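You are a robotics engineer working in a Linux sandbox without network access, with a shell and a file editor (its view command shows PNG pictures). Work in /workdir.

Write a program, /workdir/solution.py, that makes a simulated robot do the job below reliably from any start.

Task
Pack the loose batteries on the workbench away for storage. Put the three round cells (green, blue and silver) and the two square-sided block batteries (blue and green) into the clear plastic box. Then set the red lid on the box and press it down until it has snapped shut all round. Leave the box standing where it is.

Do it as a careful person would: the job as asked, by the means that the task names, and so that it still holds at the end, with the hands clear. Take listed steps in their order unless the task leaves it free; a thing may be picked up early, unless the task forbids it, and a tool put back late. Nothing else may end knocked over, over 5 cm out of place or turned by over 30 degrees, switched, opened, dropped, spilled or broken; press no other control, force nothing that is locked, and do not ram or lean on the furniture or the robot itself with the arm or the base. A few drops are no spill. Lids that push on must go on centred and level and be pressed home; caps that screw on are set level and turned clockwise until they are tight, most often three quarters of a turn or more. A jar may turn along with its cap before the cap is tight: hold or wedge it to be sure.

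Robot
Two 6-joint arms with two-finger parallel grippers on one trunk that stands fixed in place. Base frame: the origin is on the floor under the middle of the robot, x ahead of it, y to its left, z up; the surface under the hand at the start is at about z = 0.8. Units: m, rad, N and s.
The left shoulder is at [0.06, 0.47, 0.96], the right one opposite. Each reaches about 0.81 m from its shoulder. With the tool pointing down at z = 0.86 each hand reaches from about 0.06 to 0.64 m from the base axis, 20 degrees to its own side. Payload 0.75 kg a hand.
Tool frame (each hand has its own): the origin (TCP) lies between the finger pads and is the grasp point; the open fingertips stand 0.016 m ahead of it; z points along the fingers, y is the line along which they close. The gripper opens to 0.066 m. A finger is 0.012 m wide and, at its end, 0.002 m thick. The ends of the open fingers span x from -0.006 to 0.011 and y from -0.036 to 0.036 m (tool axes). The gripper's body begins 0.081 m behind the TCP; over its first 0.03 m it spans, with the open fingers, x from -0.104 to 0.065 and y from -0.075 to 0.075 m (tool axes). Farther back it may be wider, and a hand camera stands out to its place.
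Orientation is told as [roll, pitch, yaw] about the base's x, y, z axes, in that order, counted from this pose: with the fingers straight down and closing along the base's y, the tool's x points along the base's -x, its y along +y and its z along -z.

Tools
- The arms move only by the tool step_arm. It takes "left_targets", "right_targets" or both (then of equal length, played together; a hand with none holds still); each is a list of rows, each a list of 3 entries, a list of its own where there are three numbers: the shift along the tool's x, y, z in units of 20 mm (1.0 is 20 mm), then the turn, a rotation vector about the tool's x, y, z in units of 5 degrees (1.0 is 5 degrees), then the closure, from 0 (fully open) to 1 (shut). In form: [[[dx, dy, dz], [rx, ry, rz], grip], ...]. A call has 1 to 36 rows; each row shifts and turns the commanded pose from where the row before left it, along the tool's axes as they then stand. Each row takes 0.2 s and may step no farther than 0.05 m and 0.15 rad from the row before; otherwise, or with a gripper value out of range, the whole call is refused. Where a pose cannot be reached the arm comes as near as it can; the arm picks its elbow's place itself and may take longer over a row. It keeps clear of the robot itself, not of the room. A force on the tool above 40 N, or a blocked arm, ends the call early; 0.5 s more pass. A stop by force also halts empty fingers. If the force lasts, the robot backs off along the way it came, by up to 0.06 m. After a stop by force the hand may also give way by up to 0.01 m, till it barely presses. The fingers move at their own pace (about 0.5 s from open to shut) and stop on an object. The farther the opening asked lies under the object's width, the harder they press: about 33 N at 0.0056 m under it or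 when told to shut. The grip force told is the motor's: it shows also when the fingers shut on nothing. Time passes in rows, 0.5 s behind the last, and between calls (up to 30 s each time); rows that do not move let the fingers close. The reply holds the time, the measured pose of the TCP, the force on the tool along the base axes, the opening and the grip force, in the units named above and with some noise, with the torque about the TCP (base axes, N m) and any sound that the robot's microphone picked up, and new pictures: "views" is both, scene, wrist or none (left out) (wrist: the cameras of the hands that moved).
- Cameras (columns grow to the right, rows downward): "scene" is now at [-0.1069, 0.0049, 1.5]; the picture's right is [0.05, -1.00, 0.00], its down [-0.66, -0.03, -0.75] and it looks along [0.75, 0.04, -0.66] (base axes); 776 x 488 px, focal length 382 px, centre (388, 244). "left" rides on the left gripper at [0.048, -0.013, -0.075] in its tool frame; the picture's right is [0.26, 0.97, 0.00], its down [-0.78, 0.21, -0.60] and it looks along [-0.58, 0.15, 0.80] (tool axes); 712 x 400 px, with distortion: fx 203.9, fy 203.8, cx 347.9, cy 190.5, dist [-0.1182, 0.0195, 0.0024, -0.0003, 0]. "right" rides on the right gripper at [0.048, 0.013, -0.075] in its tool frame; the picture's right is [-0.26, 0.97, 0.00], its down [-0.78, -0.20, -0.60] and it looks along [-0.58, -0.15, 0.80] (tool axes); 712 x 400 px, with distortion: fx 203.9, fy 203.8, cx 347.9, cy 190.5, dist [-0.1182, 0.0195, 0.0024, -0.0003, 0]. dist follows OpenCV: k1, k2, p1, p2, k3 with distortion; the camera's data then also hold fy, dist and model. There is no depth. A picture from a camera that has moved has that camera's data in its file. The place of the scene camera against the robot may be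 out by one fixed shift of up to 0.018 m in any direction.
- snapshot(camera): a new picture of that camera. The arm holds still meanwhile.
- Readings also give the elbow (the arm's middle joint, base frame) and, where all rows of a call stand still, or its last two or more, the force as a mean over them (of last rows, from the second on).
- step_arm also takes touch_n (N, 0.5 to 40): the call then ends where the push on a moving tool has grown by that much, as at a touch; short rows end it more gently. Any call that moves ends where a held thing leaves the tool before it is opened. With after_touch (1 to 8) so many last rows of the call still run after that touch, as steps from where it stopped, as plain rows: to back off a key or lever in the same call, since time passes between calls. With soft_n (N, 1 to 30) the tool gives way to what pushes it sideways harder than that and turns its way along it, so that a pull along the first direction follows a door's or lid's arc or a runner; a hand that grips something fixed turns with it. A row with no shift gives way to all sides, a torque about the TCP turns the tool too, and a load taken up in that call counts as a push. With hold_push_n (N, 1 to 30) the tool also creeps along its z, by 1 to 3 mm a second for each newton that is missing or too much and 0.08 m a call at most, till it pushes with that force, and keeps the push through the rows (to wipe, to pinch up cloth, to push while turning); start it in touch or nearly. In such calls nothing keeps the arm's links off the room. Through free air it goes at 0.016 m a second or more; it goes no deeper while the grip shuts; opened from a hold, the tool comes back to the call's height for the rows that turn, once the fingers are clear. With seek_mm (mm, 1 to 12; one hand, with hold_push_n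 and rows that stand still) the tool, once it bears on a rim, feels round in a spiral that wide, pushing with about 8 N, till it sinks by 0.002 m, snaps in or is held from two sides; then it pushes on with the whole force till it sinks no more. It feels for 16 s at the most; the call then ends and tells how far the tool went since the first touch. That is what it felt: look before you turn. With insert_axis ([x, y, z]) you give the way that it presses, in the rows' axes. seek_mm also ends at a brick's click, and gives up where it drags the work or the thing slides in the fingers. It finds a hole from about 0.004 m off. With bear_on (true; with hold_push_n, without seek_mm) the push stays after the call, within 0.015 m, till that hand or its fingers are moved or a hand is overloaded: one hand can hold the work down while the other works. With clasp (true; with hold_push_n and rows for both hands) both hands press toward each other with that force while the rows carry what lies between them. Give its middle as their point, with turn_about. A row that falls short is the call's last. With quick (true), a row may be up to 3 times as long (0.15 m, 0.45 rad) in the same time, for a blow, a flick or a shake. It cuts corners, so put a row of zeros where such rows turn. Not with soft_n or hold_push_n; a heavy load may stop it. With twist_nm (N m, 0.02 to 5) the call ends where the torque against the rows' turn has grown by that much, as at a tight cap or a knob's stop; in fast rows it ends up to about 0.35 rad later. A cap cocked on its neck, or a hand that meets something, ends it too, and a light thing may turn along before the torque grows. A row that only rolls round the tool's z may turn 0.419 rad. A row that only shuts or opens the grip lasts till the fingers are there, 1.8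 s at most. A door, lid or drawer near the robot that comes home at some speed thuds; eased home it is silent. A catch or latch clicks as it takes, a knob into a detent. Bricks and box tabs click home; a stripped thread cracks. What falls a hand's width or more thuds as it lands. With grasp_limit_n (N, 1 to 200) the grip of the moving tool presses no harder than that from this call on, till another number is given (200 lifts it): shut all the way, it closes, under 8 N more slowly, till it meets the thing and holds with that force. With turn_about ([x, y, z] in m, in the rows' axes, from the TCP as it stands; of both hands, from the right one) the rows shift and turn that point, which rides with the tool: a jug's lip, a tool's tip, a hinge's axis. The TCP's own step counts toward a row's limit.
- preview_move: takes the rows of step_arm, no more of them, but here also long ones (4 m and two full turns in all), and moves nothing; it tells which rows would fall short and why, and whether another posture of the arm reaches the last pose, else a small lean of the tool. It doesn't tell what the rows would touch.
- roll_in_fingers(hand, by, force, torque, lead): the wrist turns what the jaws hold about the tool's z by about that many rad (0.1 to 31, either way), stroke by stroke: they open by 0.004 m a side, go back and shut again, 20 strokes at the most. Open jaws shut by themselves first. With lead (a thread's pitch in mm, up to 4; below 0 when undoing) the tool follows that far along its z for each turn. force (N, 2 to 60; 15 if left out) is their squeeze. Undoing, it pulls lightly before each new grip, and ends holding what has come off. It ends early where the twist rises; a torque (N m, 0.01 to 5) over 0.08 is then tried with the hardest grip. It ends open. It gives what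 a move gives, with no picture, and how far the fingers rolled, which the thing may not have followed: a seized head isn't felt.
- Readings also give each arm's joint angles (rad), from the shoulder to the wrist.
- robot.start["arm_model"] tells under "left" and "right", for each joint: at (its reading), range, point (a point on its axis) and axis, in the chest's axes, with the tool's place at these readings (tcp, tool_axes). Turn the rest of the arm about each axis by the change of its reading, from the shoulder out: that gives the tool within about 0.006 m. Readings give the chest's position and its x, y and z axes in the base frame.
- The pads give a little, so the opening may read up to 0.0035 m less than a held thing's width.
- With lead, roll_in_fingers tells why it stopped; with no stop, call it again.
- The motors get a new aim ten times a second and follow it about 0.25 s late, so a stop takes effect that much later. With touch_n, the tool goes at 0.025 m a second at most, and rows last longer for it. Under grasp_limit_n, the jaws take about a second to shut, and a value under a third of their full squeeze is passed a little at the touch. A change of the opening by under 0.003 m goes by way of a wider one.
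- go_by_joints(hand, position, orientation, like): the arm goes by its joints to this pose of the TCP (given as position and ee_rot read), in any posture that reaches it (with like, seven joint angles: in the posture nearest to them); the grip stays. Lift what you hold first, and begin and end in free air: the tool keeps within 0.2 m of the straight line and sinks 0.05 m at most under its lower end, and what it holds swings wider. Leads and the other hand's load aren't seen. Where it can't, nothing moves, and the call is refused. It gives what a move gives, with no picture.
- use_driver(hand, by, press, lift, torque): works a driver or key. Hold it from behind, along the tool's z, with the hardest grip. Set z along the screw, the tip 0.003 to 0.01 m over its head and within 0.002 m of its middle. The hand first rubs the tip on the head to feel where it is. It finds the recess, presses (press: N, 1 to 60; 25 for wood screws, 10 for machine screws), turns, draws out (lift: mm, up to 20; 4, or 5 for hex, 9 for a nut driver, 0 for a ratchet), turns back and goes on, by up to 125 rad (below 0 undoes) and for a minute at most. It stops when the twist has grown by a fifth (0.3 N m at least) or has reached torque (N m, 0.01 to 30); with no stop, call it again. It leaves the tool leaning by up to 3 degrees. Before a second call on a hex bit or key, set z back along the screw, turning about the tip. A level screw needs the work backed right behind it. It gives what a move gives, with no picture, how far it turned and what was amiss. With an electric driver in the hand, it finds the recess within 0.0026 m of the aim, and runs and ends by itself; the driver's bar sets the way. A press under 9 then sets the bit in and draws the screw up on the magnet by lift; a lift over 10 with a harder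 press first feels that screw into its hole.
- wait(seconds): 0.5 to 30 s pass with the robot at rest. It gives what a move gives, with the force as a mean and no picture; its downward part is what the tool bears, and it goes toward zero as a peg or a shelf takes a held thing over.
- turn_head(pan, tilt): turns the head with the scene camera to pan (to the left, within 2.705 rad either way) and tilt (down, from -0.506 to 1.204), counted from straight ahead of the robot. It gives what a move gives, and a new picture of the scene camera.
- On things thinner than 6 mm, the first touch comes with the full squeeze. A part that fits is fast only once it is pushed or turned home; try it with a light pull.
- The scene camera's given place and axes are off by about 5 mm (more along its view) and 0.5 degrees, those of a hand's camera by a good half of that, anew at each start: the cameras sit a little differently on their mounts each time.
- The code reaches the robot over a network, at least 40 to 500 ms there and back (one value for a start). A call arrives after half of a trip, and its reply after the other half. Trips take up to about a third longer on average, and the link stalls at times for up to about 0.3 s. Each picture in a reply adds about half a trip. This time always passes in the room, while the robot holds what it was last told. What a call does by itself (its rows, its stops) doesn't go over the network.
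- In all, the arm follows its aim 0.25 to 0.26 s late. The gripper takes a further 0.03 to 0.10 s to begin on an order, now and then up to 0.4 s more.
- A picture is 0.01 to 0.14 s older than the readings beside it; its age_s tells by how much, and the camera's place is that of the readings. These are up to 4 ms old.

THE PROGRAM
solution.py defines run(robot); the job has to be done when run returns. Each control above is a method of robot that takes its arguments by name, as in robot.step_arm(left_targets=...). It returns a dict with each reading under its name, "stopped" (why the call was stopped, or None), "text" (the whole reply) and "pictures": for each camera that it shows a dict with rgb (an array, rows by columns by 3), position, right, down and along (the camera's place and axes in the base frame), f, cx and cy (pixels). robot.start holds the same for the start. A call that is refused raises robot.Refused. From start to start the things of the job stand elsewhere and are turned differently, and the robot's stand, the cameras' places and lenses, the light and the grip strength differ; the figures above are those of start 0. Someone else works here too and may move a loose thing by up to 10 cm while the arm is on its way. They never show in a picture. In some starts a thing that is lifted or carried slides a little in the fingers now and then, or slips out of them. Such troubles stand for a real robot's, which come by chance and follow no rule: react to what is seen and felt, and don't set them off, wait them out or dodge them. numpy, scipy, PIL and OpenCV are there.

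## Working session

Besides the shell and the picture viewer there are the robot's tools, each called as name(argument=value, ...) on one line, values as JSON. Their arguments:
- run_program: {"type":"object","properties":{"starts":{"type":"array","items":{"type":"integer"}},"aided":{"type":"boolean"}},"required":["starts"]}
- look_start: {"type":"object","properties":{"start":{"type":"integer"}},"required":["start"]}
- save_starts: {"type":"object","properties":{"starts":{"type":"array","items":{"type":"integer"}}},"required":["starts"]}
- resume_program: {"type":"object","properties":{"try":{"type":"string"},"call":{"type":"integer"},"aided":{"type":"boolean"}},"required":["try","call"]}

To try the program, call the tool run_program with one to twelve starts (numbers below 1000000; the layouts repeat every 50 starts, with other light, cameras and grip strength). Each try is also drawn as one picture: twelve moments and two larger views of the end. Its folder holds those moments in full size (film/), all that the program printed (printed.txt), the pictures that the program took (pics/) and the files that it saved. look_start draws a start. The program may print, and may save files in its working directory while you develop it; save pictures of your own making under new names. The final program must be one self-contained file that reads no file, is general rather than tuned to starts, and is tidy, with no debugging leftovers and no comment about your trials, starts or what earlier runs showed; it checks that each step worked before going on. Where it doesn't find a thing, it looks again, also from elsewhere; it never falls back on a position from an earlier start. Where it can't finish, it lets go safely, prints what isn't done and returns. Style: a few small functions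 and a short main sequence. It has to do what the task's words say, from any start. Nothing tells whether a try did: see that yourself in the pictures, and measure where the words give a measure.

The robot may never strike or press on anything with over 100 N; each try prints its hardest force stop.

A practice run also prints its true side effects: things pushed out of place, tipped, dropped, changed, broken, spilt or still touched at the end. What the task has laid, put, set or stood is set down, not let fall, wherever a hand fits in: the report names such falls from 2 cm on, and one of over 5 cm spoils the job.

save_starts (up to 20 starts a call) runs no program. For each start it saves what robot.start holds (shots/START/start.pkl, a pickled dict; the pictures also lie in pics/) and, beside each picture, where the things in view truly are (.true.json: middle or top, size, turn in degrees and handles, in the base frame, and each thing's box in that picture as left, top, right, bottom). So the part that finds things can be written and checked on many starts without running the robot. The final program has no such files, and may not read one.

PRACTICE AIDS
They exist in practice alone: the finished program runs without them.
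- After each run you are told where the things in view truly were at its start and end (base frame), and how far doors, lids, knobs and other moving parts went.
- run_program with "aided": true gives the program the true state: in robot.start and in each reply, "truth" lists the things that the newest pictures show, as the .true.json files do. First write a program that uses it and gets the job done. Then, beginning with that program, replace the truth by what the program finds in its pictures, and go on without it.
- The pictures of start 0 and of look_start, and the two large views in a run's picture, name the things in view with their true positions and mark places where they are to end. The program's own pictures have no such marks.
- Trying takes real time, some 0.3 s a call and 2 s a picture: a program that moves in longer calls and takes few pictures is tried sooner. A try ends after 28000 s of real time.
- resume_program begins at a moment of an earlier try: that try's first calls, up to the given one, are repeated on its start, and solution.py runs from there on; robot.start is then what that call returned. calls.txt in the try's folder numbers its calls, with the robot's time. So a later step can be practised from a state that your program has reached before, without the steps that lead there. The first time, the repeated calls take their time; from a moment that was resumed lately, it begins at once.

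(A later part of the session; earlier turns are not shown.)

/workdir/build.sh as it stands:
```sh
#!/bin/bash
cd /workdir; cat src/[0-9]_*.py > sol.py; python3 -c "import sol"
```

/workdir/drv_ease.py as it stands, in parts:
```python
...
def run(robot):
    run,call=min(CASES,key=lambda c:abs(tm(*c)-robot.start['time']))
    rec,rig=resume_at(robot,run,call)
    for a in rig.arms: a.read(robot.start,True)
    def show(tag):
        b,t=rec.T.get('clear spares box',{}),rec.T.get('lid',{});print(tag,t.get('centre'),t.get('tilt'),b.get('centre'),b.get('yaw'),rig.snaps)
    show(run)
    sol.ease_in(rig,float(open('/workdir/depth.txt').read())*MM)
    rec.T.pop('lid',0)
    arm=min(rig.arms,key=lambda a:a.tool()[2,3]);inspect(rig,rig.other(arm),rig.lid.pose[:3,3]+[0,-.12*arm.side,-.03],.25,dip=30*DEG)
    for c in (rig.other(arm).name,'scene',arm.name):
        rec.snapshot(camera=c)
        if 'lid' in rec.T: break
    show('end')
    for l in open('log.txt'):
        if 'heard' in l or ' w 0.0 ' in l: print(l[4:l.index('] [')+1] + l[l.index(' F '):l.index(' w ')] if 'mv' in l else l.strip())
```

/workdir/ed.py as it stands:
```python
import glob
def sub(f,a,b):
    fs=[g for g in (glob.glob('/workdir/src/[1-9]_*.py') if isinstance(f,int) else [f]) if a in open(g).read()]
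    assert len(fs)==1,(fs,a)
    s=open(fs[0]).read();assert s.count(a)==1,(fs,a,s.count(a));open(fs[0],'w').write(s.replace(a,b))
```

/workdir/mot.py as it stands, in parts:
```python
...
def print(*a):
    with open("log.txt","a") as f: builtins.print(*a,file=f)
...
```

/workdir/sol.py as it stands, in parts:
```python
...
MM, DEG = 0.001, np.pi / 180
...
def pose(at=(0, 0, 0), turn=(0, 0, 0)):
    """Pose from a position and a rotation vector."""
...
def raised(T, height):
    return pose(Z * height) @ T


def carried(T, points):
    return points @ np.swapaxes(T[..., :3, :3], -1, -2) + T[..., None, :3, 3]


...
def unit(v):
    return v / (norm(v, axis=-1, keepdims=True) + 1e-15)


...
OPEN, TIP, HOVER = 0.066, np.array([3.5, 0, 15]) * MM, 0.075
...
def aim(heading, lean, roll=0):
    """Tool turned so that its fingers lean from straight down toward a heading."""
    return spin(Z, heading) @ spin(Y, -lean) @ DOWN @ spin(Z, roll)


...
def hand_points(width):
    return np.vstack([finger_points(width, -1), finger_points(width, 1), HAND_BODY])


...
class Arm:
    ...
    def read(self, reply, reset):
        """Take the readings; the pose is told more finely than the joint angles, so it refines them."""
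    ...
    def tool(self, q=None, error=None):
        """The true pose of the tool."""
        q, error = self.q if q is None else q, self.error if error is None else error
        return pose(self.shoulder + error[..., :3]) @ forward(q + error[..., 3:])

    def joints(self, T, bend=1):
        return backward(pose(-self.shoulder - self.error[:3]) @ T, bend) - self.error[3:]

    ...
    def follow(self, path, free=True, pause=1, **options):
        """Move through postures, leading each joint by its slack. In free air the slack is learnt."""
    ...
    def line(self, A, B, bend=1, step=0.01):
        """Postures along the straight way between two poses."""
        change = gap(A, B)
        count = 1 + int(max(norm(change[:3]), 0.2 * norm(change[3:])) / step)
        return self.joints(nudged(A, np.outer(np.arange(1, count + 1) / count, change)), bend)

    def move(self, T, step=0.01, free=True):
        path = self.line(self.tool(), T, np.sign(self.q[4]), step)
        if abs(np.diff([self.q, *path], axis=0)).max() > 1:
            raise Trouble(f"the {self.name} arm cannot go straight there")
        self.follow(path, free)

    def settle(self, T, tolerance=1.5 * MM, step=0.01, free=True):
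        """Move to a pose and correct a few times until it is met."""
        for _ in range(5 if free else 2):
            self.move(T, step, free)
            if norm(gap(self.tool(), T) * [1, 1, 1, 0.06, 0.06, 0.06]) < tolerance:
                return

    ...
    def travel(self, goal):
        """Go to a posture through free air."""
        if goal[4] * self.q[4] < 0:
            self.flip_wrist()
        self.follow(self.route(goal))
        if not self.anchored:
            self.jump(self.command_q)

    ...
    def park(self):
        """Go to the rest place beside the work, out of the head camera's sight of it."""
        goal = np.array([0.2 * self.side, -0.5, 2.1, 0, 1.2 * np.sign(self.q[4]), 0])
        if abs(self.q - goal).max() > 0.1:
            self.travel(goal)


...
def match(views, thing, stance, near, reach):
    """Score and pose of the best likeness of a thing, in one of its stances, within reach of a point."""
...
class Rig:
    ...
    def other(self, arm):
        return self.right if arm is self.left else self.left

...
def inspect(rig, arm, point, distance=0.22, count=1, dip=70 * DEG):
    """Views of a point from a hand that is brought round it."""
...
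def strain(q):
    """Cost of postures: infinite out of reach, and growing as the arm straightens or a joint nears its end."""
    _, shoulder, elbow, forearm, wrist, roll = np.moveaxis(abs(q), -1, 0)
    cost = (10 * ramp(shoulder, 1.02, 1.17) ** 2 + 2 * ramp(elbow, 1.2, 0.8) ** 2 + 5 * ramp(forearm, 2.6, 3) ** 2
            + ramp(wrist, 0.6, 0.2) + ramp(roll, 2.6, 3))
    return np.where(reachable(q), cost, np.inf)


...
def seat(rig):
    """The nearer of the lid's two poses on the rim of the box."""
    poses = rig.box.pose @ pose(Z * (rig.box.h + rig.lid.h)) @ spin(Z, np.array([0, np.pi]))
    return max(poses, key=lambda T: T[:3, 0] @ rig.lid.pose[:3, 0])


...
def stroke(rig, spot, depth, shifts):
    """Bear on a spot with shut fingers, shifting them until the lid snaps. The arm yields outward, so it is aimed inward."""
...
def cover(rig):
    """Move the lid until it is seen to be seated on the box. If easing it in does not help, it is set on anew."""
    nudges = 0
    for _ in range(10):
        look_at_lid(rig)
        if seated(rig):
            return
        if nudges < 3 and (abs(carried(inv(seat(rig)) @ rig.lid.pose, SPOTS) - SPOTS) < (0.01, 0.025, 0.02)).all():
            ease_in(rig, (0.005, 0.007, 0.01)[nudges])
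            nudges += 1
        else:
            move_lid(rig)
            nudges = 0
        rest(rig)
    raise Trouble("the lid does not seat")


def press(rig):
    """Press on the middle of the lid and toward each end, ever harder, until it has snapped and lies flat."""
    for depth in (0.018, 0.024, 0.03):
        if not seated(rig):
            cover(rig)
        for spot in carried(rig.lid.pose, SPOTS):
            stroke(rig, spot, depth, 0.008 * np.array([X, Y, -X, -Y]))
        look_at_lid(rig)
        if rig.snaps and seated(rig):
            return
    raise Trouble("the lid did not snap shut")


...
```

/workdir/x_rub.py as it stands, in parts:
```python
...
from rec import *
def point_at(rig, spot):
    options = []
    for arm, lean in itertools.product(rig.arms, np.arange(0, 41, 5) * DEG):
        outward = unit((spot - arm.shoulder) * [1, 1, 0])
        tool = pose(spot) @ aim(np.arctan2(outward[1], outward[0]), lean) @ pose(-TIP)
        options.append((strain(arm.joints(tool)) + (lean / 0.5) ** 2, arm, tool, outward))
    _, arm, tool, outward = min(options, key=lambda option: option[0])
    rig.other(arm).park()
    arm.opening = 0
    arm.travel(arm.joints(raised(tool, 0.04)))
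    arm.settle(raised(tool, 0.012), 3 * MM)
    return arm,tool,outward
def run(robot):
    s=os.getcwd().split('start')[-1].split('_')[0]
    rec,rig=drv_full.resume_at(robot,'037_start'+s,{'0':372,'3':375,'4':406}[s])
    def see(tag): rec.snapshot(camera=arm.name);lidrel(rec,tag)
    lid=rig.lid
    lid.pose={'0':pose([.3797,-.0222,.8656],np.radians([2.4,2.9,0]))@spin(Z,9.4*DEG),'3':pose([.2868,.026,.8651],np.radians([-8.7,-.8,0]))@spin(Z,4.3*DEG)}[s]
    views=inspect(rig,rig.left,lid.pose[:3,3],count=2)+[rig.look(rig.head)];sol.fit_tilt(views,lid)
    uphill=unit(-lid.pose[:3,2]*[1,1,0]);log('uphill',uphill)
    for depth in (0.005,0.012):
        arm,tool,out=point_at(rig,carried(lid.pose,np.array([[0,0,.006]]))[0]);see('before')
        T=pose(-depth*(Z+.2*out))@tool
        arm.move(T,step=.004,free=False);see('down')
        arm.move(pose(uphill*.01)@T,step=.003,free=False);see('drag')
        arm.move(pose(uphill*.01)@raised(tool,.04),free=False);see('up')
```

```bash
cd /workdir && cat > t37.py <<'E'
import glob,re,sys
pat=sys.argv[1:] or ['04[6-9]','050']
for f in sorted(sum([glob.glob('runs/%s*/log.txt'%p) for p in pat],[])):
    L=open(f).read().split('\n')
    c=[j for j,l in enumerate(L) if 'STEP cover' in l];p=[j for j,l in enumerate(L) if 'STEP pack' in l]
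    if not c or not p: continue
    cur=[];out=[]
    for l in L[p[0]:c[0]]:
        if 'heard: snap' in l: cur.append('SNAP')
        m=re.match(r'\s+mv (\d+) (\w) \[(.*?)\] e \[(.*?)\] .* F \[(.*?)\] w (\S+) t (\S+)',l)
        if not m: continue
        x=[float(v)*1e3 for v in m[3].split()]
        if float(m[6])<.001 and x[2]<893:
            if not cur or cur==['SNAP']: x0=x
            cur.append('(%.0f,%.0f) z%.1f e%s'%(x[0]-x0[0],x[1]-x0[1],x[2]-880,m[4].split()[2]))
        elif cur:
            if len(cur)>2: out.append(' | '.join(cur))
            cur=[]
    for o in out: print(f[5:-8].replace('start',''),o)
E
python3 t37.py
```

```text
046_51 (0,0) z7.0 e5.3 | (-9,4) z2.0 e0.3 | (-10,7) z2.2 e0.5 | (-12,1) z1.5 e-0.2
046_60 (0,0) z9.8 e5.1 | (-7,-13) z9.1 e4.4 | (-9,-12) z7.8 e3.1 | (-6,-15) z6.4 e1.7
046_66 (0,0) z6.1 e5. | (-3,-9) z1.9 e0.8 | (-3,-9) z1.8 e0.7 | SNAP | (2,-9) z2.1 e1.
047_64 (0,0) z-34.8 e-5.7 | (6,8) z-10.2 e-0.5 | (-1,2) z-15.8 e-5.6 | (-8,-5) z-20.6 e-4.8
047_64 (0,0) z-34.8 e-3.2 | (5,6) z-14.5 e-0.2 | (-3,-0) z-20.7 e-6.3 | (-12,-7) z-25.8 e-5.1
047_67 (0,0) z-28.4 e-1. | (-0,1) z-10.4 e-3.2 | (-1,2) z-11.5 e-1.1 | (-1,2) z-11.6 e-0.1
047_67 (0,0) z6.6 e4.5 | (8,4) z3.3 e1.3 | (9,4) z1.9 e-0.2 | SNAP | (8,6) z3.4 e1.4
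047_69 (0,0) z7.3 e5.9 | (-5,-2) z3.0 e1.6 | SNAP | (-6,1) z3.5 e2.1 | (-8,-2) z3.1 e1.8
048_100 (0,0) z8.5 e5.9 | (6,-9) z7.1 e4.4 | (5,-13) z3.0 e0.3 | SNAP | (10,-8) z3.9 e1.3
048_101 (0,0) z9.8 e4.5 | (-1,-4) z6.4 e1.1 | (-4,-3) z6.9 e1.6 | (1,-4) z5.5 e0.2
048_101 (0,0) z4.4 e6.1 | SNAP | (-6,-2) z0.1 e1.8 | (-12,-1) z0.5 e2.2 | (-10,-6) z0.6 e2.3
048_103 SNAP | (0,0) z-0.1 e-0. | (4,-3) z0.0 e0. | (4,-4) z-0.2 e-0.2 | (9,-1) z3.7 e3.8
048_107 (0,0) z4.1 e4.2 | SNAP | (4,-2) z1.6 e1.7 | (6,-4) z1.0 e1.1 | (7,-1) z1.0 e1.1
049_151 (0,0) z-16.8 e-0.1 | (-3,2) z1.0 e0. | (-3,2) z1.2 e0.2 | (-3,2) z1.2 e-0.
049_151 (0,0) z-15.4 e0.4 | (-3,-0) z-1.4 e-0.3 | (-3,-0) z-1.2 e0.2 | (-3,0) z-1.0 e0.2
049_151 (0,0) z-16.3 e0.1 | (-2,0) z-2.0 e-0.4 | (-2,0) z-1.9 e0.1 | (-2,0) z-1.7 e0.2
049_156 (0,0) z2.1 e-2.4 | (-6,-1) z-8.4 e-13.3 | (-7,0) z-10.3 e-1.9 | (-7,1) z-11.2 e-0.9
049_156 (0,0) z4.8 e0.3 | (-2,1) z6.7 e-5.5 | (-2,2) z5.8 e-0.9 | (-2,1) z6.0 e0.2
049_156 (0,0) z4.7 e-0.5 | (-5,-5) z2.9 e-8.8 | (-5,-4) z2.2 e-0.7 | (-5,-4) z1.4 e-0.8
049_158 (0,0) z12.3 e6.1 | (-27,10) z12.9 e6.7 | (-26,13) z12.8 e6.6 | (-30,8) z11.8 e5.6
049_158 (0,0) z10.4 e9.5 | (-7,8) z10.9 e9.9 | (-8,11) z10.5 e9.6 | (-14,12) z11.3 e10.3
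049_158 (0,0) z10.5 e3.9 | (-0,0) z10.5 e4. | (-1,4) z10.8 e4.3 | (-4,-1) z9.1 e2.6
049_158 (0,0) z9.7 e6.6 | (5,-0) z9.9 e6.8 | (5,-1) z9.7 e6.7 | (6,0) z9.9 e6.8
049_158 (0,0) z9.0 e9.2 | (-0,1) z9.3 e9.4 | (0,4) z9.5 e9.6 | (-2,0) z9.2 e9.3
049_164 (0,0) z4.5 e3.8 | (7,-3) z1.0 e0.4 | SNAP | (8,-4) z1.0 e0.4 | (9,2) z4.2 e3.6
049_169 (0,0) z-17.7 e-1.3 | (-2,1) z1.9 e-1.8 | (-2,1) z1.1 e-0.8 | (-2,1) z1.1 e0.
049_169 (0,0) z8.6 e6.1 | (-7,7) z4.4 e1.9 | (-3,11) z4.0 e1.5 | (-8,5) z3.8 e1.3
049_213 (0,0) z5.9 e0.1 | (-2,-1) z1.0 e-10.3 | (-3,-1) z0.3 e-0.7 | (-3,-1) z0.1 e-0.2
049_213 (0,0) z4.5 e-0.4 | (-2,-1) z4.2 e-8.3 | (-2,-1) z4.2 e-0. | (-2,-1) z4.3 e0.1
049_213 (0,0) z2.5 e-1.8 | (-3,-2) z-5.1 e-14.8 | (-4,-2) z-5.5 e-0.4 | (-4,-2) z-5.4 e0.1
050_155 (0,0) z7.8 e-2.9 | (-0,-0) z7.9 e0.1 | (-0,0) z7.9 e0.
050_155 (0,0) z-23.1 e0. | (-1,-8) z-11.4 e-1.5 | (-1,-7) z-11.2 e0.1 | (-1,-7) z-11.2 e0.
050_159 (0,0) z4.0 e3.7 | (-6,2) z2.6 e2.3 | SNAP | (-4,3) z1.3 e1.1 | (-4,-3) z0.8 e0.6
050_160 (0,0) z5.1 e4.5 | (-5,-1) z2.2 e1.7 | (-6,3) z1.3 e0.7 | SNAP | (-3,-5) z2.3 e1.8
050_161 (0,0) z-51.7 e0.2 | (5,-10) z-7.8 e-0.7 | (5,-10) z-7.6 e0.2 | (5,-10) z-7.3 e0.3
050_161 (0,0) z5.7 e4. | (7,-6) z5.8 e4.1 | (10,-7) z6.2 e4.5 | (13,-2) z6.9 e5.1
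050_161 (0,0) z5.8 e5.9 | (-1,5) z6.6 e6.6 | (1,3) z6.1 e6.2 | (-2,7) z5.9 e6.
050_161 (0,0) z5.9 e8.8 | (-2,6) z6.1 e9.1 | (-2,7) z5.5 e8.4 | (-2,6) z5.4 e8.4
050_161 (0,0) z5.8 e4. | (-2,7) z7.3 e5.5 | (-0,6) z5.6 e3.8 | (-3,9) z9.8 e8.1
050_161 (0,0) z6.1 e6.2 | (-3,9) z7.8 e7.8 | (-3,9) z5.5 e5.6 | (-3,9) z5.4 e5.4
050_204 (0,0) z8.4 e0.8 | (2,2) z8.4 e0.8 | (6,3) z8.7 e1.1 | (1,7) z6.0 e-1.6
050_213 (0,0) z-14.2 e-0.7 | (0,0) z-14.0 e0.2 | (0,0) z-13.9 e0.1
```

```bash
cd /workdir && python3 - <<'E'
from ed import sub
sub(0,'''    """Bear on a spot with shut fingers, shifting them until the lid snaps. The arm yields outward, so it is aimed inward."""
''','''    """Bear on a spot with shut fingers and go through some shifts until the lid drops in or snaps.

    The arm yields outward under load, so it is aimed inward.
    """
''')
sub(0,'''    for A, B in zip(tools, tools[1:]):
        if not rig.snaps:
''','''    dropped = arm.tool()[2, 3] - 2.5 * MM
    for A, B in zip(tools, tools[1:]):
        if not rig.snaps and arm.tool()[2, 3] > dropped:
''')
sub(0,'''    aside = 0.007 * np.cross(unit(shift), Z)
    stroke(rig, spots[k], depth, (shift, shift + aside, shift - aside, -aside, aside - 0.007 * unit(shift)))
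''','''    aside = 0.004 * np.cross(unit(shift), Z)
    stroke(rig, spots[k], depth, (shift, shift + aside, shift - aside))
''')
E
./build.sh; echo 5 > depth.txt; grep -n "def stroke" -A36 sol.py; cat solution.py; python3 -c "import sol"
```

```text
1271:def stroke(rig, spot, depth, shifts):
1272-    """Bear on a spot with shut fingers and go through some shifts until the lid drops in or snaps.
1273-
1274-    The arm yields outward under load, so it is aimed inward.
1275-    """
1276-    options = []
1277-    for arm, lean in itertools.product(rig.arms, np.arange(0, 41, 5) * DEG):
1278-        outward = unit((spot - arm.shoulder) * [1, 1, 0])
1279-        tool = pose(spot) @ aim(np.arctan2(outward[1], outward[0]), lean) @ pose(-TIP)
1280-        options.append((strain(arm.joints(tool)) + (lean / 0.5) ** 2, arm, tool, outward))
1281-    _, arm, tool, outward = min(options, key=lambda option: option[0])
1282-    rig.other(arm).park()
1283-    arm.opening = 0
1284-    arm.travel(arm.joints(raised(tool, 0.04)))
1285-    arm.settle(raised(tool, 0.012), 3 * MM)
1286-    tools = pose(np.array([0 * Z, *shifts]) - depth * (Z + 0.2 * outward)) @ tool
1287-    arm.move(tools[0], step=0.008, free=False)
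1288-    dropped = arm.tool()[2, 3] - 2.5 * MM
1289-    for A, B in zip(tools, tools[1:]):
1290-        if not rig.snaps and arm.tool()[2, 3] > dropped:
1291-            arm.follow(arm.line(A, B, step=0.003), free=False)
1292-    arm.move(raised(arm.tool(), 0.04), free=False)
1293-
1294-
1295-def ease_in(rig, depth):
1296-    """Slide a lid that is caught on the rim toward its place and its high side, and waggle it there."""
1297-    spots = carried(rig.lid.pose, SPOTS)
1298-    misses = (carried(seat(rig), SPOTS) - spots) * [1, 1, 0]
1299-    k = np.argmax(norm(misses, axis=1) + [0.003, 0, 0])
1300-    uphill = -rig.lid.pose[:3, 2] * [1, 1, 0]
1301-    shift = misses[k] + 0.01 * uphill / max(norm(uphill), 2 * DEG)
1302-    aside = 0.004 * np.cross(unit(shift), Z)
1303-    stroke(rig, spots[k], depth, (shift, shift + aside, shift - aside))
1304-
1305-
1306-def look_at_lid(rig):
1307-    rig.lid.footing = ON_BOX if rig.box.spans(rig.lid) else ON_DISH
import sys
sys.path.insert(0,'/workdir')
from drv_ease import run
```

resume_program(try="048_start100", call=374, aided=true)

```text
start 100: the program ran to its end; ended at 771 s after 15 calls; force stops 0; side effects: none; picture: runs/063_start100/film.png
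truly, at the start (base frame, m): green rechargeable cell middle [0.5, 0.1, 0.807], turned 0.0 degrees; clear spares box middle [0.382, -0.017, 0.83], turned -171.0 degrees; blue rechargeable cell middle [0.44, 0.1, 0.807], turned 0.0 degrees; silver rechargeable cell middle [0.38, 0.1, 0.807], turned 0.0 degrees; block battery middle [0.545, 0.098, 0.824], turned -146.0 degrees; block battery middle [0.363, -0.104, 0.824], turned 168.0 degrees; lid middle [0.41, -0.24, 0.85], turned -90.0 degrees; steel parts dish middle [0.41, -0.24, 0.821], turned -90.0 degrees; red spare board middle [0.6, 0.095, 0.804], turned -79.0 degrees; soldering iron cord middle [0.628, -0.045, 0.808]; brass wool tip cleaner middle [0.66, -0.215, 0.814], turned -90.0 degrees; touch stylus middle [0.681, 0.231, 0.804], turned 104.0 degrees; circuit board with a cold joint middle [0.65, -0.33, 0.806], turned -84.0 degrees; black spare board middle [0.595, 0.405, 0.804], turned -116.0 degrees
truly, at the end (base frame, m): clear spares box middle [0.374, -0.023, 0.83], turned -171.0 degrees; block battery middle [0.339, -0.017, 0.828], turned -171.0 degrees; lid middle [0.373, -0.02, 0.866], turned -171.0 degrees; steel parts dish middle [0.409, -0.237, 0.821], turned -89.0 degrees; soldering iron cord middle [0.628, -0.045, 0.808]; red spare board middle [0.6, 0.095, 0.804], turned -79.0 degrees; large nut middle [0.588, -0.19, 0.803], turned -90.0 degrees; large washer middle [0.603, -0.225, 0.801], turned -10.0 degrees; wing nut middle [0.608, -0.265, 0.807], turned -50.0 degrees; brass wool tip cleaner middle [0.66, -0.215, 0.814], turned -90.0 degrees; heat dial middle [0.73, 0.0, 0.83], turned to -125.0 degrees (shut -125.0, open 125.0); soldering iron middle [0.75, -0.135, 0.838], turned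 90.0 degrees; cross screwdriver middle [0.74, 0.155, 0.815], turned -6.0 degrees; touch stylus middle [0.681, 0.231, 0.804], turned 104.0 degrees; iron stand middle [0.761, -0.135, 0.827], turned -90.0 degrees; circuit board with a cold joint middle [0.65, -0.33, 0.806], turned -84.0 degrees
truly, parts that move: heat dial turns from -125 (shut) to 125 (open) degrees: -125 at the start, -125 to -125 on the way, -125 at the end; soldering station switch turns from -10 (shut) to 10 (open) degrees: -10 at the start, -10 to -10 on the way, -10 at the end
048_start100 None None [0.377, -0.02, 0.83] -171.0 0
end [0.373, -0.02, 0.866] 9 [0.374, -0.023, 0.83] -171.0 0
mv 2 r [ 0.3877 -0.0199  0.9295] e [ 1.  -0.2  3. ] F [8.0, 9.8, 1.8]
mv 4 r [ 0.3856 -0.02    0.897 ] e [-1.  -0.3 -1.6] F [5.4, 8.9, 0.4]
mv 5 r [ 0.3865 -0.0191  0.8897] e [0.5 1.4 8.1] F [-2.8, -3.1, 4.7]
mv 6 r [ 0.3832 -0.0213  0.8901] e [3.  0.3 8.5] F [-4.8, -7.7, -0.5]
mv 7 r [ 0.3826 -0.0174  0.8896] e [3.1 0.3 8. ] F [7.1, 9.8, 8.1]
mv 8 r [ 0.3811 -0.0235  0.8903] e [0.1 2.1 8.7] F [-3.5, -5.2, 0.4]
mv 9 r [ 0.3804 -0.0241  0.9311] e [-0.7 -0.6  0.9] F [0.7, 1.1, -0.1]
```

resume_program(try="050_start159", call=320, aided=true)

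```text
start 159: the program ran to its end; ended at 696 s after 15 calls; force stops 0; side effects: none; picture: runs/064_start159/film.png
truly, at the start (base frame, m): green rechargeable cell middle [0.45, 0.1, 0.807], turned 0.0 degrees; clear spares box middle [0.318, -0.051, 0.83], turned -89.0 degrees; blue rechargeable cell middle [0.39, 0.1, 0.807], turned 0.0 degrees; silver rechargeable cell middle [0.33, 0.1, 0.807], turned 0.0 degrees; block battery middle [0.48, -0.056, 0.824], turned 115.0 degrees; block battery middle [0.467, -0.101, 0.824], turned 95.0 degrees; lid middle [0.36, -0.24, 0.85], turned -90.0 degrees; steel parts dish middle [0.36, -0.24, 0.821], turned -90.0 degrees; red spare board middle [0.55, 0.095, 0.804], turned -79.0 degrees; soldering iron cord middle [0.578, -0.045, 0.808]; brass wool tip cleaner middle [0.61, -0.215, 0.814], turned -90.0 degrees
truly, at the end (base frame, m): clear spares box middle [0.315, -0.044, 0.83], turned -89.0 degrees; block battery middle [0.315, 0.003, 0.828], turned 179.0 degrees; lid middle [0.315, -0.044, 0.861], turned -89.0 degrees; red spare board middle [0.55, 0.095, 0.804], turned -79.0 degrees; steel parts dish middle [0.36, -0.24, 0.821], turned -90.0 degrees; touch stylus middle [0.631, 0.231, 0.804], turned 104.0 degrees; marker pen middle [0.61, 0.33, 0.809], turned -20.0 degrees; cross screwdriver middle [0.69, 0.155, 0.815], turned -6.0 degrees; soldering iron cord middle [0.578, -0.045, 0.808]; black spare board middle [0.545, 0.405, 0.804], turned -116.0 degrees; large nut middle [0.538, -0.19, 0.803], turned -90.0 degrees; heat dial middle [0.68, 0.0, 0.83], turned to -125.0 degrees (shut -125.0, open 125.0); large washer middle [0.553, -0.225, 0.801], turned -10.0 degrees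; stub aerial middle [0.697, 0.333, 0.804], turned 14.0 degrees; wing nut middle [0.558, -0.265, 0.807], turned -50.0 degrees; brass wool tip cleaner middle [0.61, -0.215, 0.814], turned -90.0 degrees
truly, parts that move: heat dial turns from -125 (shut) to 125 (open) degrees: -125 at the start, -125 to -125 on the way, -125 at the end; soldering station switch turns from -10 (shut) to 10 (open) degrees: -10 at the start, -10 to -10 on the way, -10 at the end
050_start159 None None [0.315, -0.044, 0.83] -89.0 0
end [0.315, -0.044, 0.861] 0 [0.315, -0.044, 0.83] -89.0 0
mv 3 r [ 0.3158 -0.0426  0.9343] e [-0.7  0.9  5.4] F [4.1, 6.0, -0.4]
mv 5 r [ 0.3172 -0.0453  0.8994] e [ 0.7 -1.8 -1.5] F [2.5, 1.8, -2.8]
mv 6 r [ 0.3147 -0.0446  0.8842] e [-1.3 -0.2  0.4] F [-6.6, -7.5, -1.9]
mv 7 r [ 0.3131 -0.0399  0.8823] e [-0.5 -0.3 -1.5] F [-4.0, -8.0, -4.1]
mv 8 r [ 0.3167 -0.0383  0.8826] e [-0.4 -0.5 -1.2] F [-1.9, -3.3, -3.2]
mv 9 r [ 0.3077 -0.0412  0.8849] e [-2.4  0.2  1. ] F [0.4, 2.9, -1.9]
mv 10 r [ 0.3075 -0.041   0.9279] e [-0.1  0.3  3. ] F [-1.9, -2.1, -0.7]
```

resume_program(try="047_start69", call=372, aided=true)

```text
start 69: the program ran to its end; ended at 787 s after 13 calls; force stops 0; side effects: none; picture: runs/065_start69/film.png
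truly, at the start (base frame, m): green rechargeable cell middle [0.5, 0.15, 0.807], turned 0.0 degrees; clear spares box middle [0.385, -0.002, 0.83], turned 35.0 degrees; blue rechargeable cell middle [0.44, 0.15, 0.807], turned 0.0 degrees; silver rechargeable cell middle [0.38, 0.15, 0.807], turned 0.0 degrees; block battery middle [0.549, 0.163, 0.824], turned -166.0 degrees; block battery middle [0.536, -0.005, 0.824], turned 169.0 degrees; lid middle [0.41, -0.19, 0.85], turned -90.0 degrees; steel parts dish middle [0.41, -0.19, 0.821], turned -90.0 degrees; soldering iron cord middle [0.628, 0.005, 0.808]; brass wool tip cleaner middle [0.66, -0.165, 0.814], turned -90.0 degrees; circuit board with a cold joint middle [0.65, -0.28, 0.806], turned -84.0 degrees
truly, at the end (base frame, m): clear spares box middle [0.374, -0.003, 0.83], turned 34.0 degrees; block battery middle [0.421, 0.025, 0.828], turned 144.0 degrees; block battery middle [0.392, 0.022, 0.828], turned -124.0 degrees; lid middle [0.373, -0.003, 0.861], turned -146.0 degrees; red spare board middle [0.6, 0.145, 0.804], turned -79.0 degrees; steel parts dish middle [0.41, -0.19, 0.821], turned -90.0 degrees; marker pen middle [0.66, 0.38, 0.809], turned -20.0 degrees; large nut middle [0.588, -0.14, 0.803], turned -90.0 degrees; soldering iron cord middle [0.628, 0.005, 0.808]; cross screwdriver middle [0.74, 0.205, 0.815], turned -6.0 degrees; black spare board middle [0.595, 0.455, 0.804], turned -116.0 degrees; large washer middle [0.603, -0.175, 0.801], turned -10.0 degrees; soldering station switch middle [0.734, 0.088, 0.827], turned to -10.0 degrees (shut -10.0, open 10.0); heat dial middle [0.73, 0.05, 0.83], turned to -125.0 degrees (shut -125.0, open 125.0); wing nut middle [0.608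, -0.215, 0.807], turned -50.0 degrees; brass wool tip cleaner middle [0.66, -0.165, 0.814], turned -90.0 degrees
truly, parts that move: parts scale tare button slides from 0 (shut) to 2 (open) mm: -0 at the start, -0 to -0 on the way, -0 at the end; heat dial turns from -125 (shut) to 125 (open) degrees: -125 at the start, -125 to -125 on the way, -125 at the end; soldering station switch turns from -10 (shut) to 10 (open) degrees: -10 at the start, -10 to -10 on the way, -10 at the end
047_start69 None None [0.373, -0.004, 0.83] 34.0 0
end [0.373, -0.003, 0.861] 0 [0.374, -0.003, 0.83] 34.0 1
mv 2 r [ 0.3802 -0.0051  0.9282] e [ 4.7 -2.1 -0. ] F [-7.3, -9.8, -5.6]
mv 4 r [ 0.3759 -0.0041  0.8973] e [ 0.4 -1.1 -2.9] F [-7.5, -11.8, -4.4]
mv 5 r [ 0.3756 -0.0031  0.8997] e [ 0.1 -0.1 -0.5] F [3.0, 4.7, -0.3]
mv 6 r [ 0.3762 -0.0029  0.8874] e [1.3 0.9 4.2] F [6.5, 9.1, 4.7]
! 7 step_arm None ['heard: snap']
mv 7 r [ 0.3715 -0.0097  0.8829] e [ 0.1 -0.7 -0.3] F [-6.0, -9.6, -2.9]
mv 8 r [ 0.372  -0.0106  0.9234] e [ 0.5 -0.9  0.4] F [-1.2, -0.8, -1.6]
```

resume_program(try="050_start161", call=370, aided=true)

```text
start 161: the program crashed; ended at 770 s after 9 calls; force stops 0; side effects: none; picture: runs/066_start161/film.png
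truly, at the start (base frame, m): green rechargeable cell middle [0.4, 0.2, 0.807], turned 0.0 degrees; clear spares box middle [0.322, 0.068, 0.83], turned 90.0 degrees; blue rechargeable cell middle [0.34, 0.2, 0.807], turned 0.0 degrees; silver rechargeable cell middle [0.28, 0.2, 0.807], turned 0.0 degrees; block battery middle [0.461, 0.194, 0.824], turned -19.0 degrees; block battery middle [0.437, 0.024, 0.824], turned -83.0 degrees; lid middle [0.31, -0.14, 0.85], turned -90.0 degrees; steel parts dish middle [0.31, -0.14, 0.821], turned -90.0 degrees; large nut middle [0.488, -0.09, 0.803], turned -90.0 degrees; red spare board middle [0.5, 0.195, 0.804], turned -79.0 degrees; large washer middle [0.503, -0.125, 0.801], turned -10.0 degrees; wing nut middle [0.508, -0.165, 0.807], turned -50.0 degrees; touch stylus middle [0.581, 0.331, 0.804], turned 104.0 degrees; soldering iron cord middle [0.528, 0.055, 0.808]; marker pen middle [0.56, 0.43, 0.809], turned -20.0 degrees; brass wool tip cleaner middle [0.56, -0.115, 0.814], turned -90.0 degrees
truly, at the end (base frame, m): green rechargeable cell middle [0.324, 0.056, 0.811], turned -81.0 degrees; clear spares box middle [0.323, 0.068, 0.83], turned 89.0 degrees; blue rechargeable cell middle [0.325, 0.03, 0.811], turned -90.0 degrees; silver rechargeable cell middle [0.322, 0.015, 0.811], turned 90.0 degrees; block battery middle [0.317, 0.113, 0.828], turned -92.0 degrees; block battery middle [0.33, 0.081, 0.828], turned -62.0 degrees; lid middle [0.324, 0.068, 0.861], turned -91.0 degrees; soldering iron cord middle [0.528, 0.055, 0.808]; steel parts dish middle [0.31, -0.14, 0.821], turned -90.0 degrees; red spare board middle [0.5, 0.195, 0.804], turned -79.0 degrees; large nut middle [0.488, -0.09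, 0.803], turned -90.0 degrees; large washer middle [0.503, -0.125, 0.801], turned -10.0 degrees; brass wool tip cleaner middle [0.56, -0.115, 0.814], turned -90.0 degrees; heat dial middle [0.63, 0.1, 0.83], turned to -125.0 degrees (shut -125.0, open 125.0); wing nut middle [0.508, -0.165, 0.807], turned -50.0 degrees; soldering station switch middle [0.634, 0.138, 0.827], turned to -10.0 degrees (shut -10.0, open 10.0)
truly, parts that move: heat dial turns from -125 (shut) to 125 (open) degrees: -125 at the start, -125 to -125 on the way, -125 at the end; charger spring contact slides from 0 (shut) to 4 (open) mm: -0 at the start, -0 to -0 on the way, -0 at the end; soldering station switch turns from -10 (shut) to 10 (open) degrees: -10 at the start, -10 to -10 on the way, -10 at the end
050_start161 None None [0.323, 0.068, 0.83] 89.0 0
Traceback (most recent call last):
  File "/workdir/drv_ease.py", line 15, in run
    arm=min(rig.arms,key=lambda a:a.tool()[2,3]);inspect(rig,rig.other(arm),rig.lid.pose[:3,3]+[0,-.12*arm.side,-.03],.25,dip=30*DEG)
                                                 ~~~~~~~^^^^^^^^^^^^^^^^^^^^^^^^^^^^^^^^^^^^^^^^^^^^^^^^^^^^^^^^^^^^^^^^^^^^^^^^^^^^^
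  File "/workdir/sol.py", line 853, in inspect
    arm.travel(q)
    ~~~~~~~~~~^^^
  File "/workdir/sol.py", line 326, in travel
    self.follow(self.route(goal))
                ~~~~~~~~~~^^^^^^
  File "/workdir/sol.py", line 320, in route
    raise Trouble(f"the {self.name} arm has no free way")
sol.Trouble: the right arm has no free way
```

```bash
cd /workdir && cat src/3_*.py
```

```text
# ---------------------------------------------------------------- things

ON_DISH, ON_BOX = 0.042, 0.053


def outside(a, b):
    """Signed distance to the overlap of two bodies that cross at right angles."""
    return np.hypot(np.maximum(a, 0), np.maximum(b, 0)) + np.minimum(np.maximum(a, b), 0)


def turned(height, stance, step, full=180):
    """A stance at a height over the bench, turned about the vertical in steps of degrees."""
    return pose(Z * (TABLE + height)) @ spin(Z, np.arange(0, full, step) * DEG) @ stance


def silhouette(corners, eye, step=0.008):
    """Points and directions on the outline of a convex body, clockwise as seen from the eye."""
    rays = unit(corners - eye)
    ahead = unit(rays.mean(0))
    right = unit(np.cross(ahead, [0.3, 0.5, 0.1]))
    flat = np.c_[rays @ right, rays @ np.cross(ahead, right)] / (rays @ ahead)[:, None]
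    order = cv2.convexHull(np.float32(flat * 1000), returnPoints=False)[:, 0]
    return along(closed(corners[order]), step, closed(rays[order]))


class Thing:
    """A rounded prism about its middle: half sizes a, b, corner radius r and half height h."""

    grain, relief, trim, proof = 3 * MM, 0, (), 0.55

    def __init__(self, colour):
        self.colour, self.name = colour, f"{colour} {type(self).__name__.lower()}"
        self.colours = (colour, *self.trim)
        self.a, self.b, self.r, self.h = np.array(self.size) * MM
        self.corners = np.vstack(self.rings())
        self.pose, self.astray, self.tries = None, False, 0

    def ring(self, z, inset=0):
        return ring(self.a - inset, self.b - inset, self.r - inset, z)

    def rings(self):
        return self.ring(-self.h), self.ring(self.h)

    def outline(self, eye):
        """Points and directions on its edges; the darker side lies to their right."""
        return silhouette(self.corners, eye)

    def part(self, colour, eye):
        """The outline of the part that has one of its colours."""
        return self.outline(eye)

    def stays(self, before):
        """Whether it is still where it was seen before."""
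        return before is not None and norm((self.pose - before)[:3, 3]) < 0.01

    def beside(self, local):
        return outside(abs(local[..., 0]) - self.a + self.r, abs(local[..., 1]) - self.b + self.r) - self.r

    def distance(self, points):
        local = carried(inv(self.pose), points)
        return outside(self.beside(local), abs(local[..., 2]) - self.h)


class Cell(Thing):
    size, trim = (6.8, 6.8, 6.79, 24.7), ("black",)

    def part(self, colour, eye):
        end = self.ring(self.h if colour == "black" else -self.h)
        return silhouette(np.vstack([end, self.ring(self.h - 0.01)]), eye, 4 * MM)

    def stances(self):
        return [turned(self.r, spin(Y, np.pi / 2), 7.5, 360)]


class Block(Thing):
    size = 12.75, 8.3, 2.2, 21.85

    def stances(self):
        return [turned(self.h, np.eye(4), 12), turned(self.b, spin(X, np.pi / 2), 12), turned(self.a, spin(Y, np.pi / 2), 12)]


class Dish(Thing):
    size = 75, 75, 74.99, 21


class Lid(Thing):
    size, proof, footing = (84.4, 48.4, 29.1, 7.9), 0.35, ON_DISH

    def rings(self):
        return self.ring(-self.h), self.ring(self.h - 2.4 * MM), self.ring(self.h - 0.7 * MM, 0.5 * MM), self.ring(self.h, 2.2 * MM)

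    def stances(self):
        """On its footing, or on the bench, where it stands on the tabs at its ends."""
        return [turned(height + self.h, np.eye(4), 4) for height in (self.footing, 0.008)]


class Box(Thing):
    size, grain, relief = (81.5, 45.5, 27, 29.8), 1.4 * MM, 0.027

    def rings(self):
        return self.ring(self.h), self.ring(self.h - 5 * MM), ring(0.07, 0.034, 0.0205, 3 * MM - self.h)

    def stances(self):
        return [turned(self.h, np.eye(4), 2)]

    def distance(self, points):
        """Distance from its wall, which tapers and rounds off into the floor."""
        local = carried(inv(self.pose), points)
        inset = np.interp(local[..., 2] + self.h, (0.003, 0.01, 0.055), (0.018, 0.012, 0.005))
        return outside(abs(self.beside(local) + inset / 2) - inset / 2, local[..., 2] - self.h)

    def spans(self, thing):
        return thing.pose is not None and self.beside((inv(self.pose) @ thing.pose)[:3, 3]) < -0.01

    def holds(self, thing):
        return not thing.astray and self.spans(thing)

    def outline(self, eye):
        """The three edges of the rim and the edge of the floor; each lies a little differently on the far side."""
        edges = []
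        for inset, r, far, near, sense in ((0, 27, 59.6, 54.4, -1), (1.8, 25, 57.2, 57.4, 1),
                                           (5, 22.3, 54.9, 57.1, -1), (11.5, 20.5, 7, 11.7, 1)):
            points, ways = along(closed(ring(self.a - inset * MM, self.b - inset * MM, r * MM, -self.h)), 5 * MM)
            points[:, 2] += np.where(np.cross(points - eye, ways)[:, 2] > 0, far, near) * MM
            edges.append((points, sense * ways))
        return np.concatenate(edges, axis=1)


class Fingers:
    """The edges of the open fingers, which tell how a hand's camera sits on its mount."""

    colour = "black"

    def __init__(self, width):
        self.width, self.pose = width, np.eye(4)

    def outline(self, eye):
        bulge, radius = np.array([18.57, -50.31]), 8.7
        toward = eye[[0, 2]] / MM - bulge
        angles = np.r_[np.linspace(25, -25, 6) * DEG, np.arctan2(toward[1], toward[0]) + np.arccos(radius / norm(toward))]
        *arc, (x, z) = bulge + radius * np.c_[np.cos(angles), np.sin(angles)]
        lines = ([(8.7, 1.7, 13.6), (17.2, 19.8, -28.5)], [(-24.7, 6.3, -48), (-2.2, 0, 13.1)],
                 [(0.5, -0.2, 15.1), (6.4, -0.2, 15.1)], [(x, 13, z), (x, 22, z)], [(u, 25.2, v) for u, v in arc])
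        return np.concatenate([along((np.array(line[::side]) * MM + Y * self.width / 2) * [1, side, 1], 3 * MM)
                               for side in (1, -1) for line in lines], axis=1)
```

```bash
cd /workdir && python3 - <<'E'
import glob
f=glob.glob('/workdir/src/8_*.py')[0];s=open(f).read()
a=s.index('def stroke(');b=s.index('def look_at_lid')
s=s[:a]+'''def point_at(rig, spot):
    """Bring the shut fingers of the better placed arm just over a spot. Gives the arm, and its pose on the spot."""
    options = []
    for arm, lean in itertools.product(rig.arms, np.arange(0, 41, 5) * DEG):
        x, y, _ = spot - arm.shoulder
        tool = pose(spot) @ aim(np.arctan2(y, x), lean) @ pose(-TIP)
        options.append((strain(arm.joints(tool)) + (lean / 0.5) ** 2, arm, tool))
    _, arm, tool = min(options, key=lambda option: option[0])
    rig.other(arm).park()
    arm.opening = 0
    arm.travel(arm.joints(raised(tool, 0.04)))
    arm.settle(raised(tool, 0.012), 3 * MM)
    return arm, tool


def ease_in(rig, excess):
    """A lid that is caught on the rim hangs over at its low side. Push that side in, a little farther than needed."""
    lid = rig.lid
    sides = np.array([X, Y, -X, -Y]) * [lid.a, lid.b, 0]
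    edges = carried(lid.pose, sides)
    inward = unit((lid.pose[:3, 3] - edges) * [1, 1, 0])
    overhangs = ((carried(seat(rig), sides) - edges) * inward).sum(1)
    k = np.argmax(overhangs - 2 * edges[:, 2])
    arm, tool = point_at(rig, edges[k] - 0.02 * inward[k])
    arm.settle(tool, free=False)
    fingers = carried(tool, hand_points(0))
    space = ((edges[k] - fingers[fingers[:, 2] < edges[k, 2] + lid.h]) @ inward[k]).min()
    arm.move(pose((space + max(overhangs[k], 0.002) + excess) * inward[k]) @ tool, step=0.002, free=False)
    arm.move(raised(tool, 0.005), free=False)
    arm.move(raised(tool, 0.05), free=False)


def bear_down(rig, spot, depth):
    """Press on a spot. The arm yields outward, so it is aimed inward; until the lid snaps, it circles to centre it."""
    arm, tool = point_at(rig, spot)
    outward = unit((spot - arm.shoulder) * [1, 1, 0])
    tools = pose(0.008 * np.array([0 * Z, X, Y, -X, -Y]) - depth * (Z + 0.2 * outward)) @ tool
    arm.move(tools[0], step=0.008, free=False)
    for A, B in zip(tools, tools[1:]):
        if not rig.snaps:
            arm.follow(arm.line(A, B, step=0.004), free=False)
    arm.move(raised(arm.tool(), 0.04), free=False)


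'''+s[b:]
s=s.replace("stroke(rig, spot, depth, 0.008 * np.array([X, Y, -X, -Y]))\n","bear_down(rig, spot, depth)\n")
s=s.replace("ease_in(rig, (0.005, 0.007, 0.01)[nudges])","ease_in(rig, (0.004, 0.005, 0.007)[nudges])")
open(f,'w').write(s)
s=open('drv_ease.py').read()
s=s.replace("arm=min(rig.arms,key=lambda a:a.tool()[2,3]);inspect(rig,rig.other(arm),rig.lid.pose[:3,3]+[0,-.12*arm.side,-.03],.25,dip=30*DEG)","arm=min(rig.arms,key=lambda a:a.tool()[2,3]);arm.opening=OPEN;arm.move(raised(arm.tool(),.04))")
s=s.replace("for c in (rig.other(arm).name,'scene',arm.name)","for c in (arm.name,'scene',rig.other(arm).name)")
open('drv_ease.py','w').write(s)
E
./build.sh; echo 4 > depth.txt; python3 -c "import sol,drv_ease"; grep -n "stroke" sol.py
```

```text
(no output)
```

resume_program(try="048_start100", call=374, aided=true)

```text
start 100: the program ran to its end; ended at 763 s after 13 calls; force stops 0; side effects: none; picture: runs/067_start100/film.png
truly, at the start (base frame, m): green rechargeable cell middle [0.5, 0.1, 0.807], turned 0.0 degrees; clear spares box middle [0.382, -0.017, 0.83], turned -171.0 degrees; blue rechargeable cell middle [0.44, 0.1, 0.807], turned 0.0 degrees; silver rechargeable cell middle [0.38, 0.1, 0.807], turned 0.0 degrees; block battery middle [0.545, 0.098, 0.824], turned -146.0 degrees; block battery middle [0.363, -0.104, 0.824], turned 168.0 degrees; lid middle [0.41, -0.24, 0.85], turned -90.0 degrees; steel parts dish middle [0.41, -0.24, 0.821], turned -90.0 degrees; red spare board middle [0.6, 0.095, 0.804], turned -79.0 degrees; soldering iron cord middle [0.628, -0.045, 0.808]; brass wool tip cleaner middle [0.66, -0.215, 0.814], turned -90.0 degrees; touch stylus middle [0.681, 0.231, 0.804], turned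 104.0 degrees; circuit board with a cold joint middle [0.65, -0.33, 0.806], turned -84.0 degrees; black spare board middle [0.595, 0.405, 0.804], turned -116.0 degrees
truly, at the end (base frame, m): clear spares box middle [0.367, -0.022, 0.83], turned -172.0 degrees; lid middle [0.366, -0.019, 0.866], turned -172.0 degrees; soldering iron cord middle [0.628, -0.045, 0.808]; red spare board middle [0.6, 0.095, 0.804], turned -79.0 degrees; large nut middle [0.588, -0.19, 0.803], turned -90.0 degrees; steel parts dish middle [0.409, -0.237, 0.821], turned -89.0 degrees; heat dial middle [0.73, 0.0, 0.83], turned to -125.0 degrees (shut -125.0, open 125.0); soldering station switch middle [0.734, 0.038, 0.827], turned to -10.0 degrees (shut -10.0, open 10.0); large washer middle [0.603, -0.225, 0.801], turned -10.0 degrees; soldering iron middle [0.75, -0.135, 0.838], turned 90.0 degrees; brass wool tip cleaner middle [0.66, -0.215, 0.814], turned -90.0 degrees; wing nut middle [0.608, -0.265, 0.807], turned -50.0 degrees; cross screwdriver middle [0.74, 0.155, 0.815], turned -6.0 degrees; soldering station middle [0.8, 0.0, 0.846], turned -90.0 degrees; touch stylus middle [0.681, 0.231, 0.804], turned 104.0 degrees; iron stand middle [0.761, -0.135, 0.827], turned -90.0 degrees
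truly, parts that move: heat dial turns from -125 (shut) to 125 (open) degrees: -125 at the start, -125 to -125 on the way, -125 at the end; soldering station switch turns from -10 (shut) to 10 (open) degrees: -10 at the start, -10 to -10 on the way, -10 at the end
048_start100 None None [0.377, -0.02, 0.83] -171.0 0
end [0.366, -0.019, 0.866] 9 [0.367, -0.022, 0.83] -172.0 0
mv 3 r [ 0.4875 -0.0055  0.9193] e [ 1.3 -0.2  6. ] F [-8.9, -10.6, -5.6]
mv 5 r [ 0.4855 -0.0064  0.8803] e [-0.7 -1.1 -5. ] F [3.4, 4.3, -0.8]
mv 6 r [ 0.4861 -0.0055  0.8836] e [-0.1 -0.2 -1.7] F [2.6, 4.0, -1.5]
mv 7 r [ 0.4872 -0.0058  0.8746] e [ 1.  -0.5  1.3] F [3.0, 3.6, -0.9]
mv 8 r [ 0.487  -0.0057  0.8744] e [ 0.8 -0.4  1.1] F [3.8, 2.8, -0.6]
mv 9 r [ 0.4757 -0.0099  0.8753] e [ 2.8 -2.3  2. ] F [10.4, 8.8, 1.5]
mv 10 r [ 0.4852 -0.0061  0.8775] e [-1.  -0.8 -0.8] F [-9.0, -10.1, -4.0]
mv 11 r [ 0.4847 -0.0063  0.9239] e [-1.5 -1.   0.6] F [1.1, 1.8, 0.0]
```

resume_program(try="050_start159", call=320, aided=true)

```text
start 159: the program ran to its end; ended at 689 s after 11 calls; force stops 0; side effects: none; picture: runs/068_start159/film.png
truly, at the start (base frame, m): green rechargeable cell middle [0.45, 0.1, 0.807], turned 0.0 degrees; clear spares box middle [0.318, -0.051, 0.83], turned -89.0 degrees; blue rechargeable cell middle [0.39, 0.1, 0.807], turned 0.0 degrees; silver rechargeable cell middle [0.33, 0.1, 0.807], turned 0.0 degrees; block battery middle [0.48, -0.056, 0.824], turned 115.0 degrees; block battery middle [0.467, -0.101, 0.824], turned 95.0 degrees; lid middle [0.36, -0.24, 0.85], turned -90.0 degrees; steel parts dish middle [0.36, -0.24, 0.821], turned -90.0 degrees; red spare board middle [0.55, 0.095, 0.804], turned -79.0 degrees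; soldering iron cord middle [0.578, -0.045, 0.808]; brass wool tip cleaner middle [0.61, -0.215, 0.814], turned -90.0 degrees
truly, at the end (base frame, m): clear spares box middle [0.315, -0.039, 0.83], turned -89.0 degrees; lid middle [0.315, -0.039, 0.861], turned -89.0 degrees; steel parts dish middle [0.36, -0.24, 0.821], turned -90.0 degrees; wing nut middle [0.558, -0.265, 0.807], turned -50.0 degrees; soldering iron cord middle [0.578, -0.045, 0.808]; brass wool tip cleaner middle [0.61, -0.215, 0.814], turned -90.0 degrees; black spare board middle [0.545, 0.405, 0.804], turned -116.0 degrees; circuit board with a cold joint middle [0.6, -0.33, 0.806], turned -84.0 degrees; red spare board middle [0.55, 0.095, 0.804], turned -79.0 degrees; soldering iron middle [0.7, -0.135, 0.838], turned 90.0 degrees; solder reel middle [0.695, -0.215, 0.813], turned -77.0 degrees; heat dial middle [0.68, 0.0, 0.83], turned to -125.0 degrees (shut -125.0, open 125.0); marker pen middle [0.61, 0.33, 0.809], turned -20.0 degrees; iron stand middle [0.711, -0.135, 0.827], turned -90.0 degrees; soldering station switch middle [0.684, 0.038, 0.827], turned to -10.0 degrees (shut -10.0, open 10.0)
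truly, parts that move: heat dial turns from -125 (shut) to 125 (open) degrees: -125 at the start, -125 to -125 on the way, -125 at the end; soldering station switch turns from -10 (shut) to 10 (open) degrees: -10 at the start, -10 to -10 on the way, -10 at the end
050_start159 None None [0.315, -0.044, 0.83] -89.0 0
end [0.315, -0.039, 0.861] 0 [0.315, -0.039, 0.83] -89.0 0
mv 2 r [ 0.318  -0.1452  0.9234] e [0.3 2.2 7.3] F [-0.1, -1.0, -1.1]
mv 4 r [ 0.3179 -0.1476  0.8887] e [ 0.2 -0.2  0.6] F [0.9, -0.1, -3.2]
mv 5 r [ 0.3168 -0.1486  0.8735] e [-0.9 -1.2 -2.6] F [-3.4, -1.5, -4.4]
mv 6 r [ 0.3185 -0.1471  0.8775] e [0.8 0.2 1.4] F [4.4, 4.5, -0.8]
mv 7 r [ 0.3168 -0.1304  0.8764] e [-0.7 -1.2  0.3] F [0.8, 0.2, 0.3]
mv 8 r [ 0.3182 -0.1476  0.8807] e [ 0.5 -0.2 -0.5] F [5.7, 4.7, -0.2]
mv 9 r [ 0.3166 -0.1475  0.9273] e [-1.1 -0.1  1.2] F [6.1, 8.0, 2.8]
```

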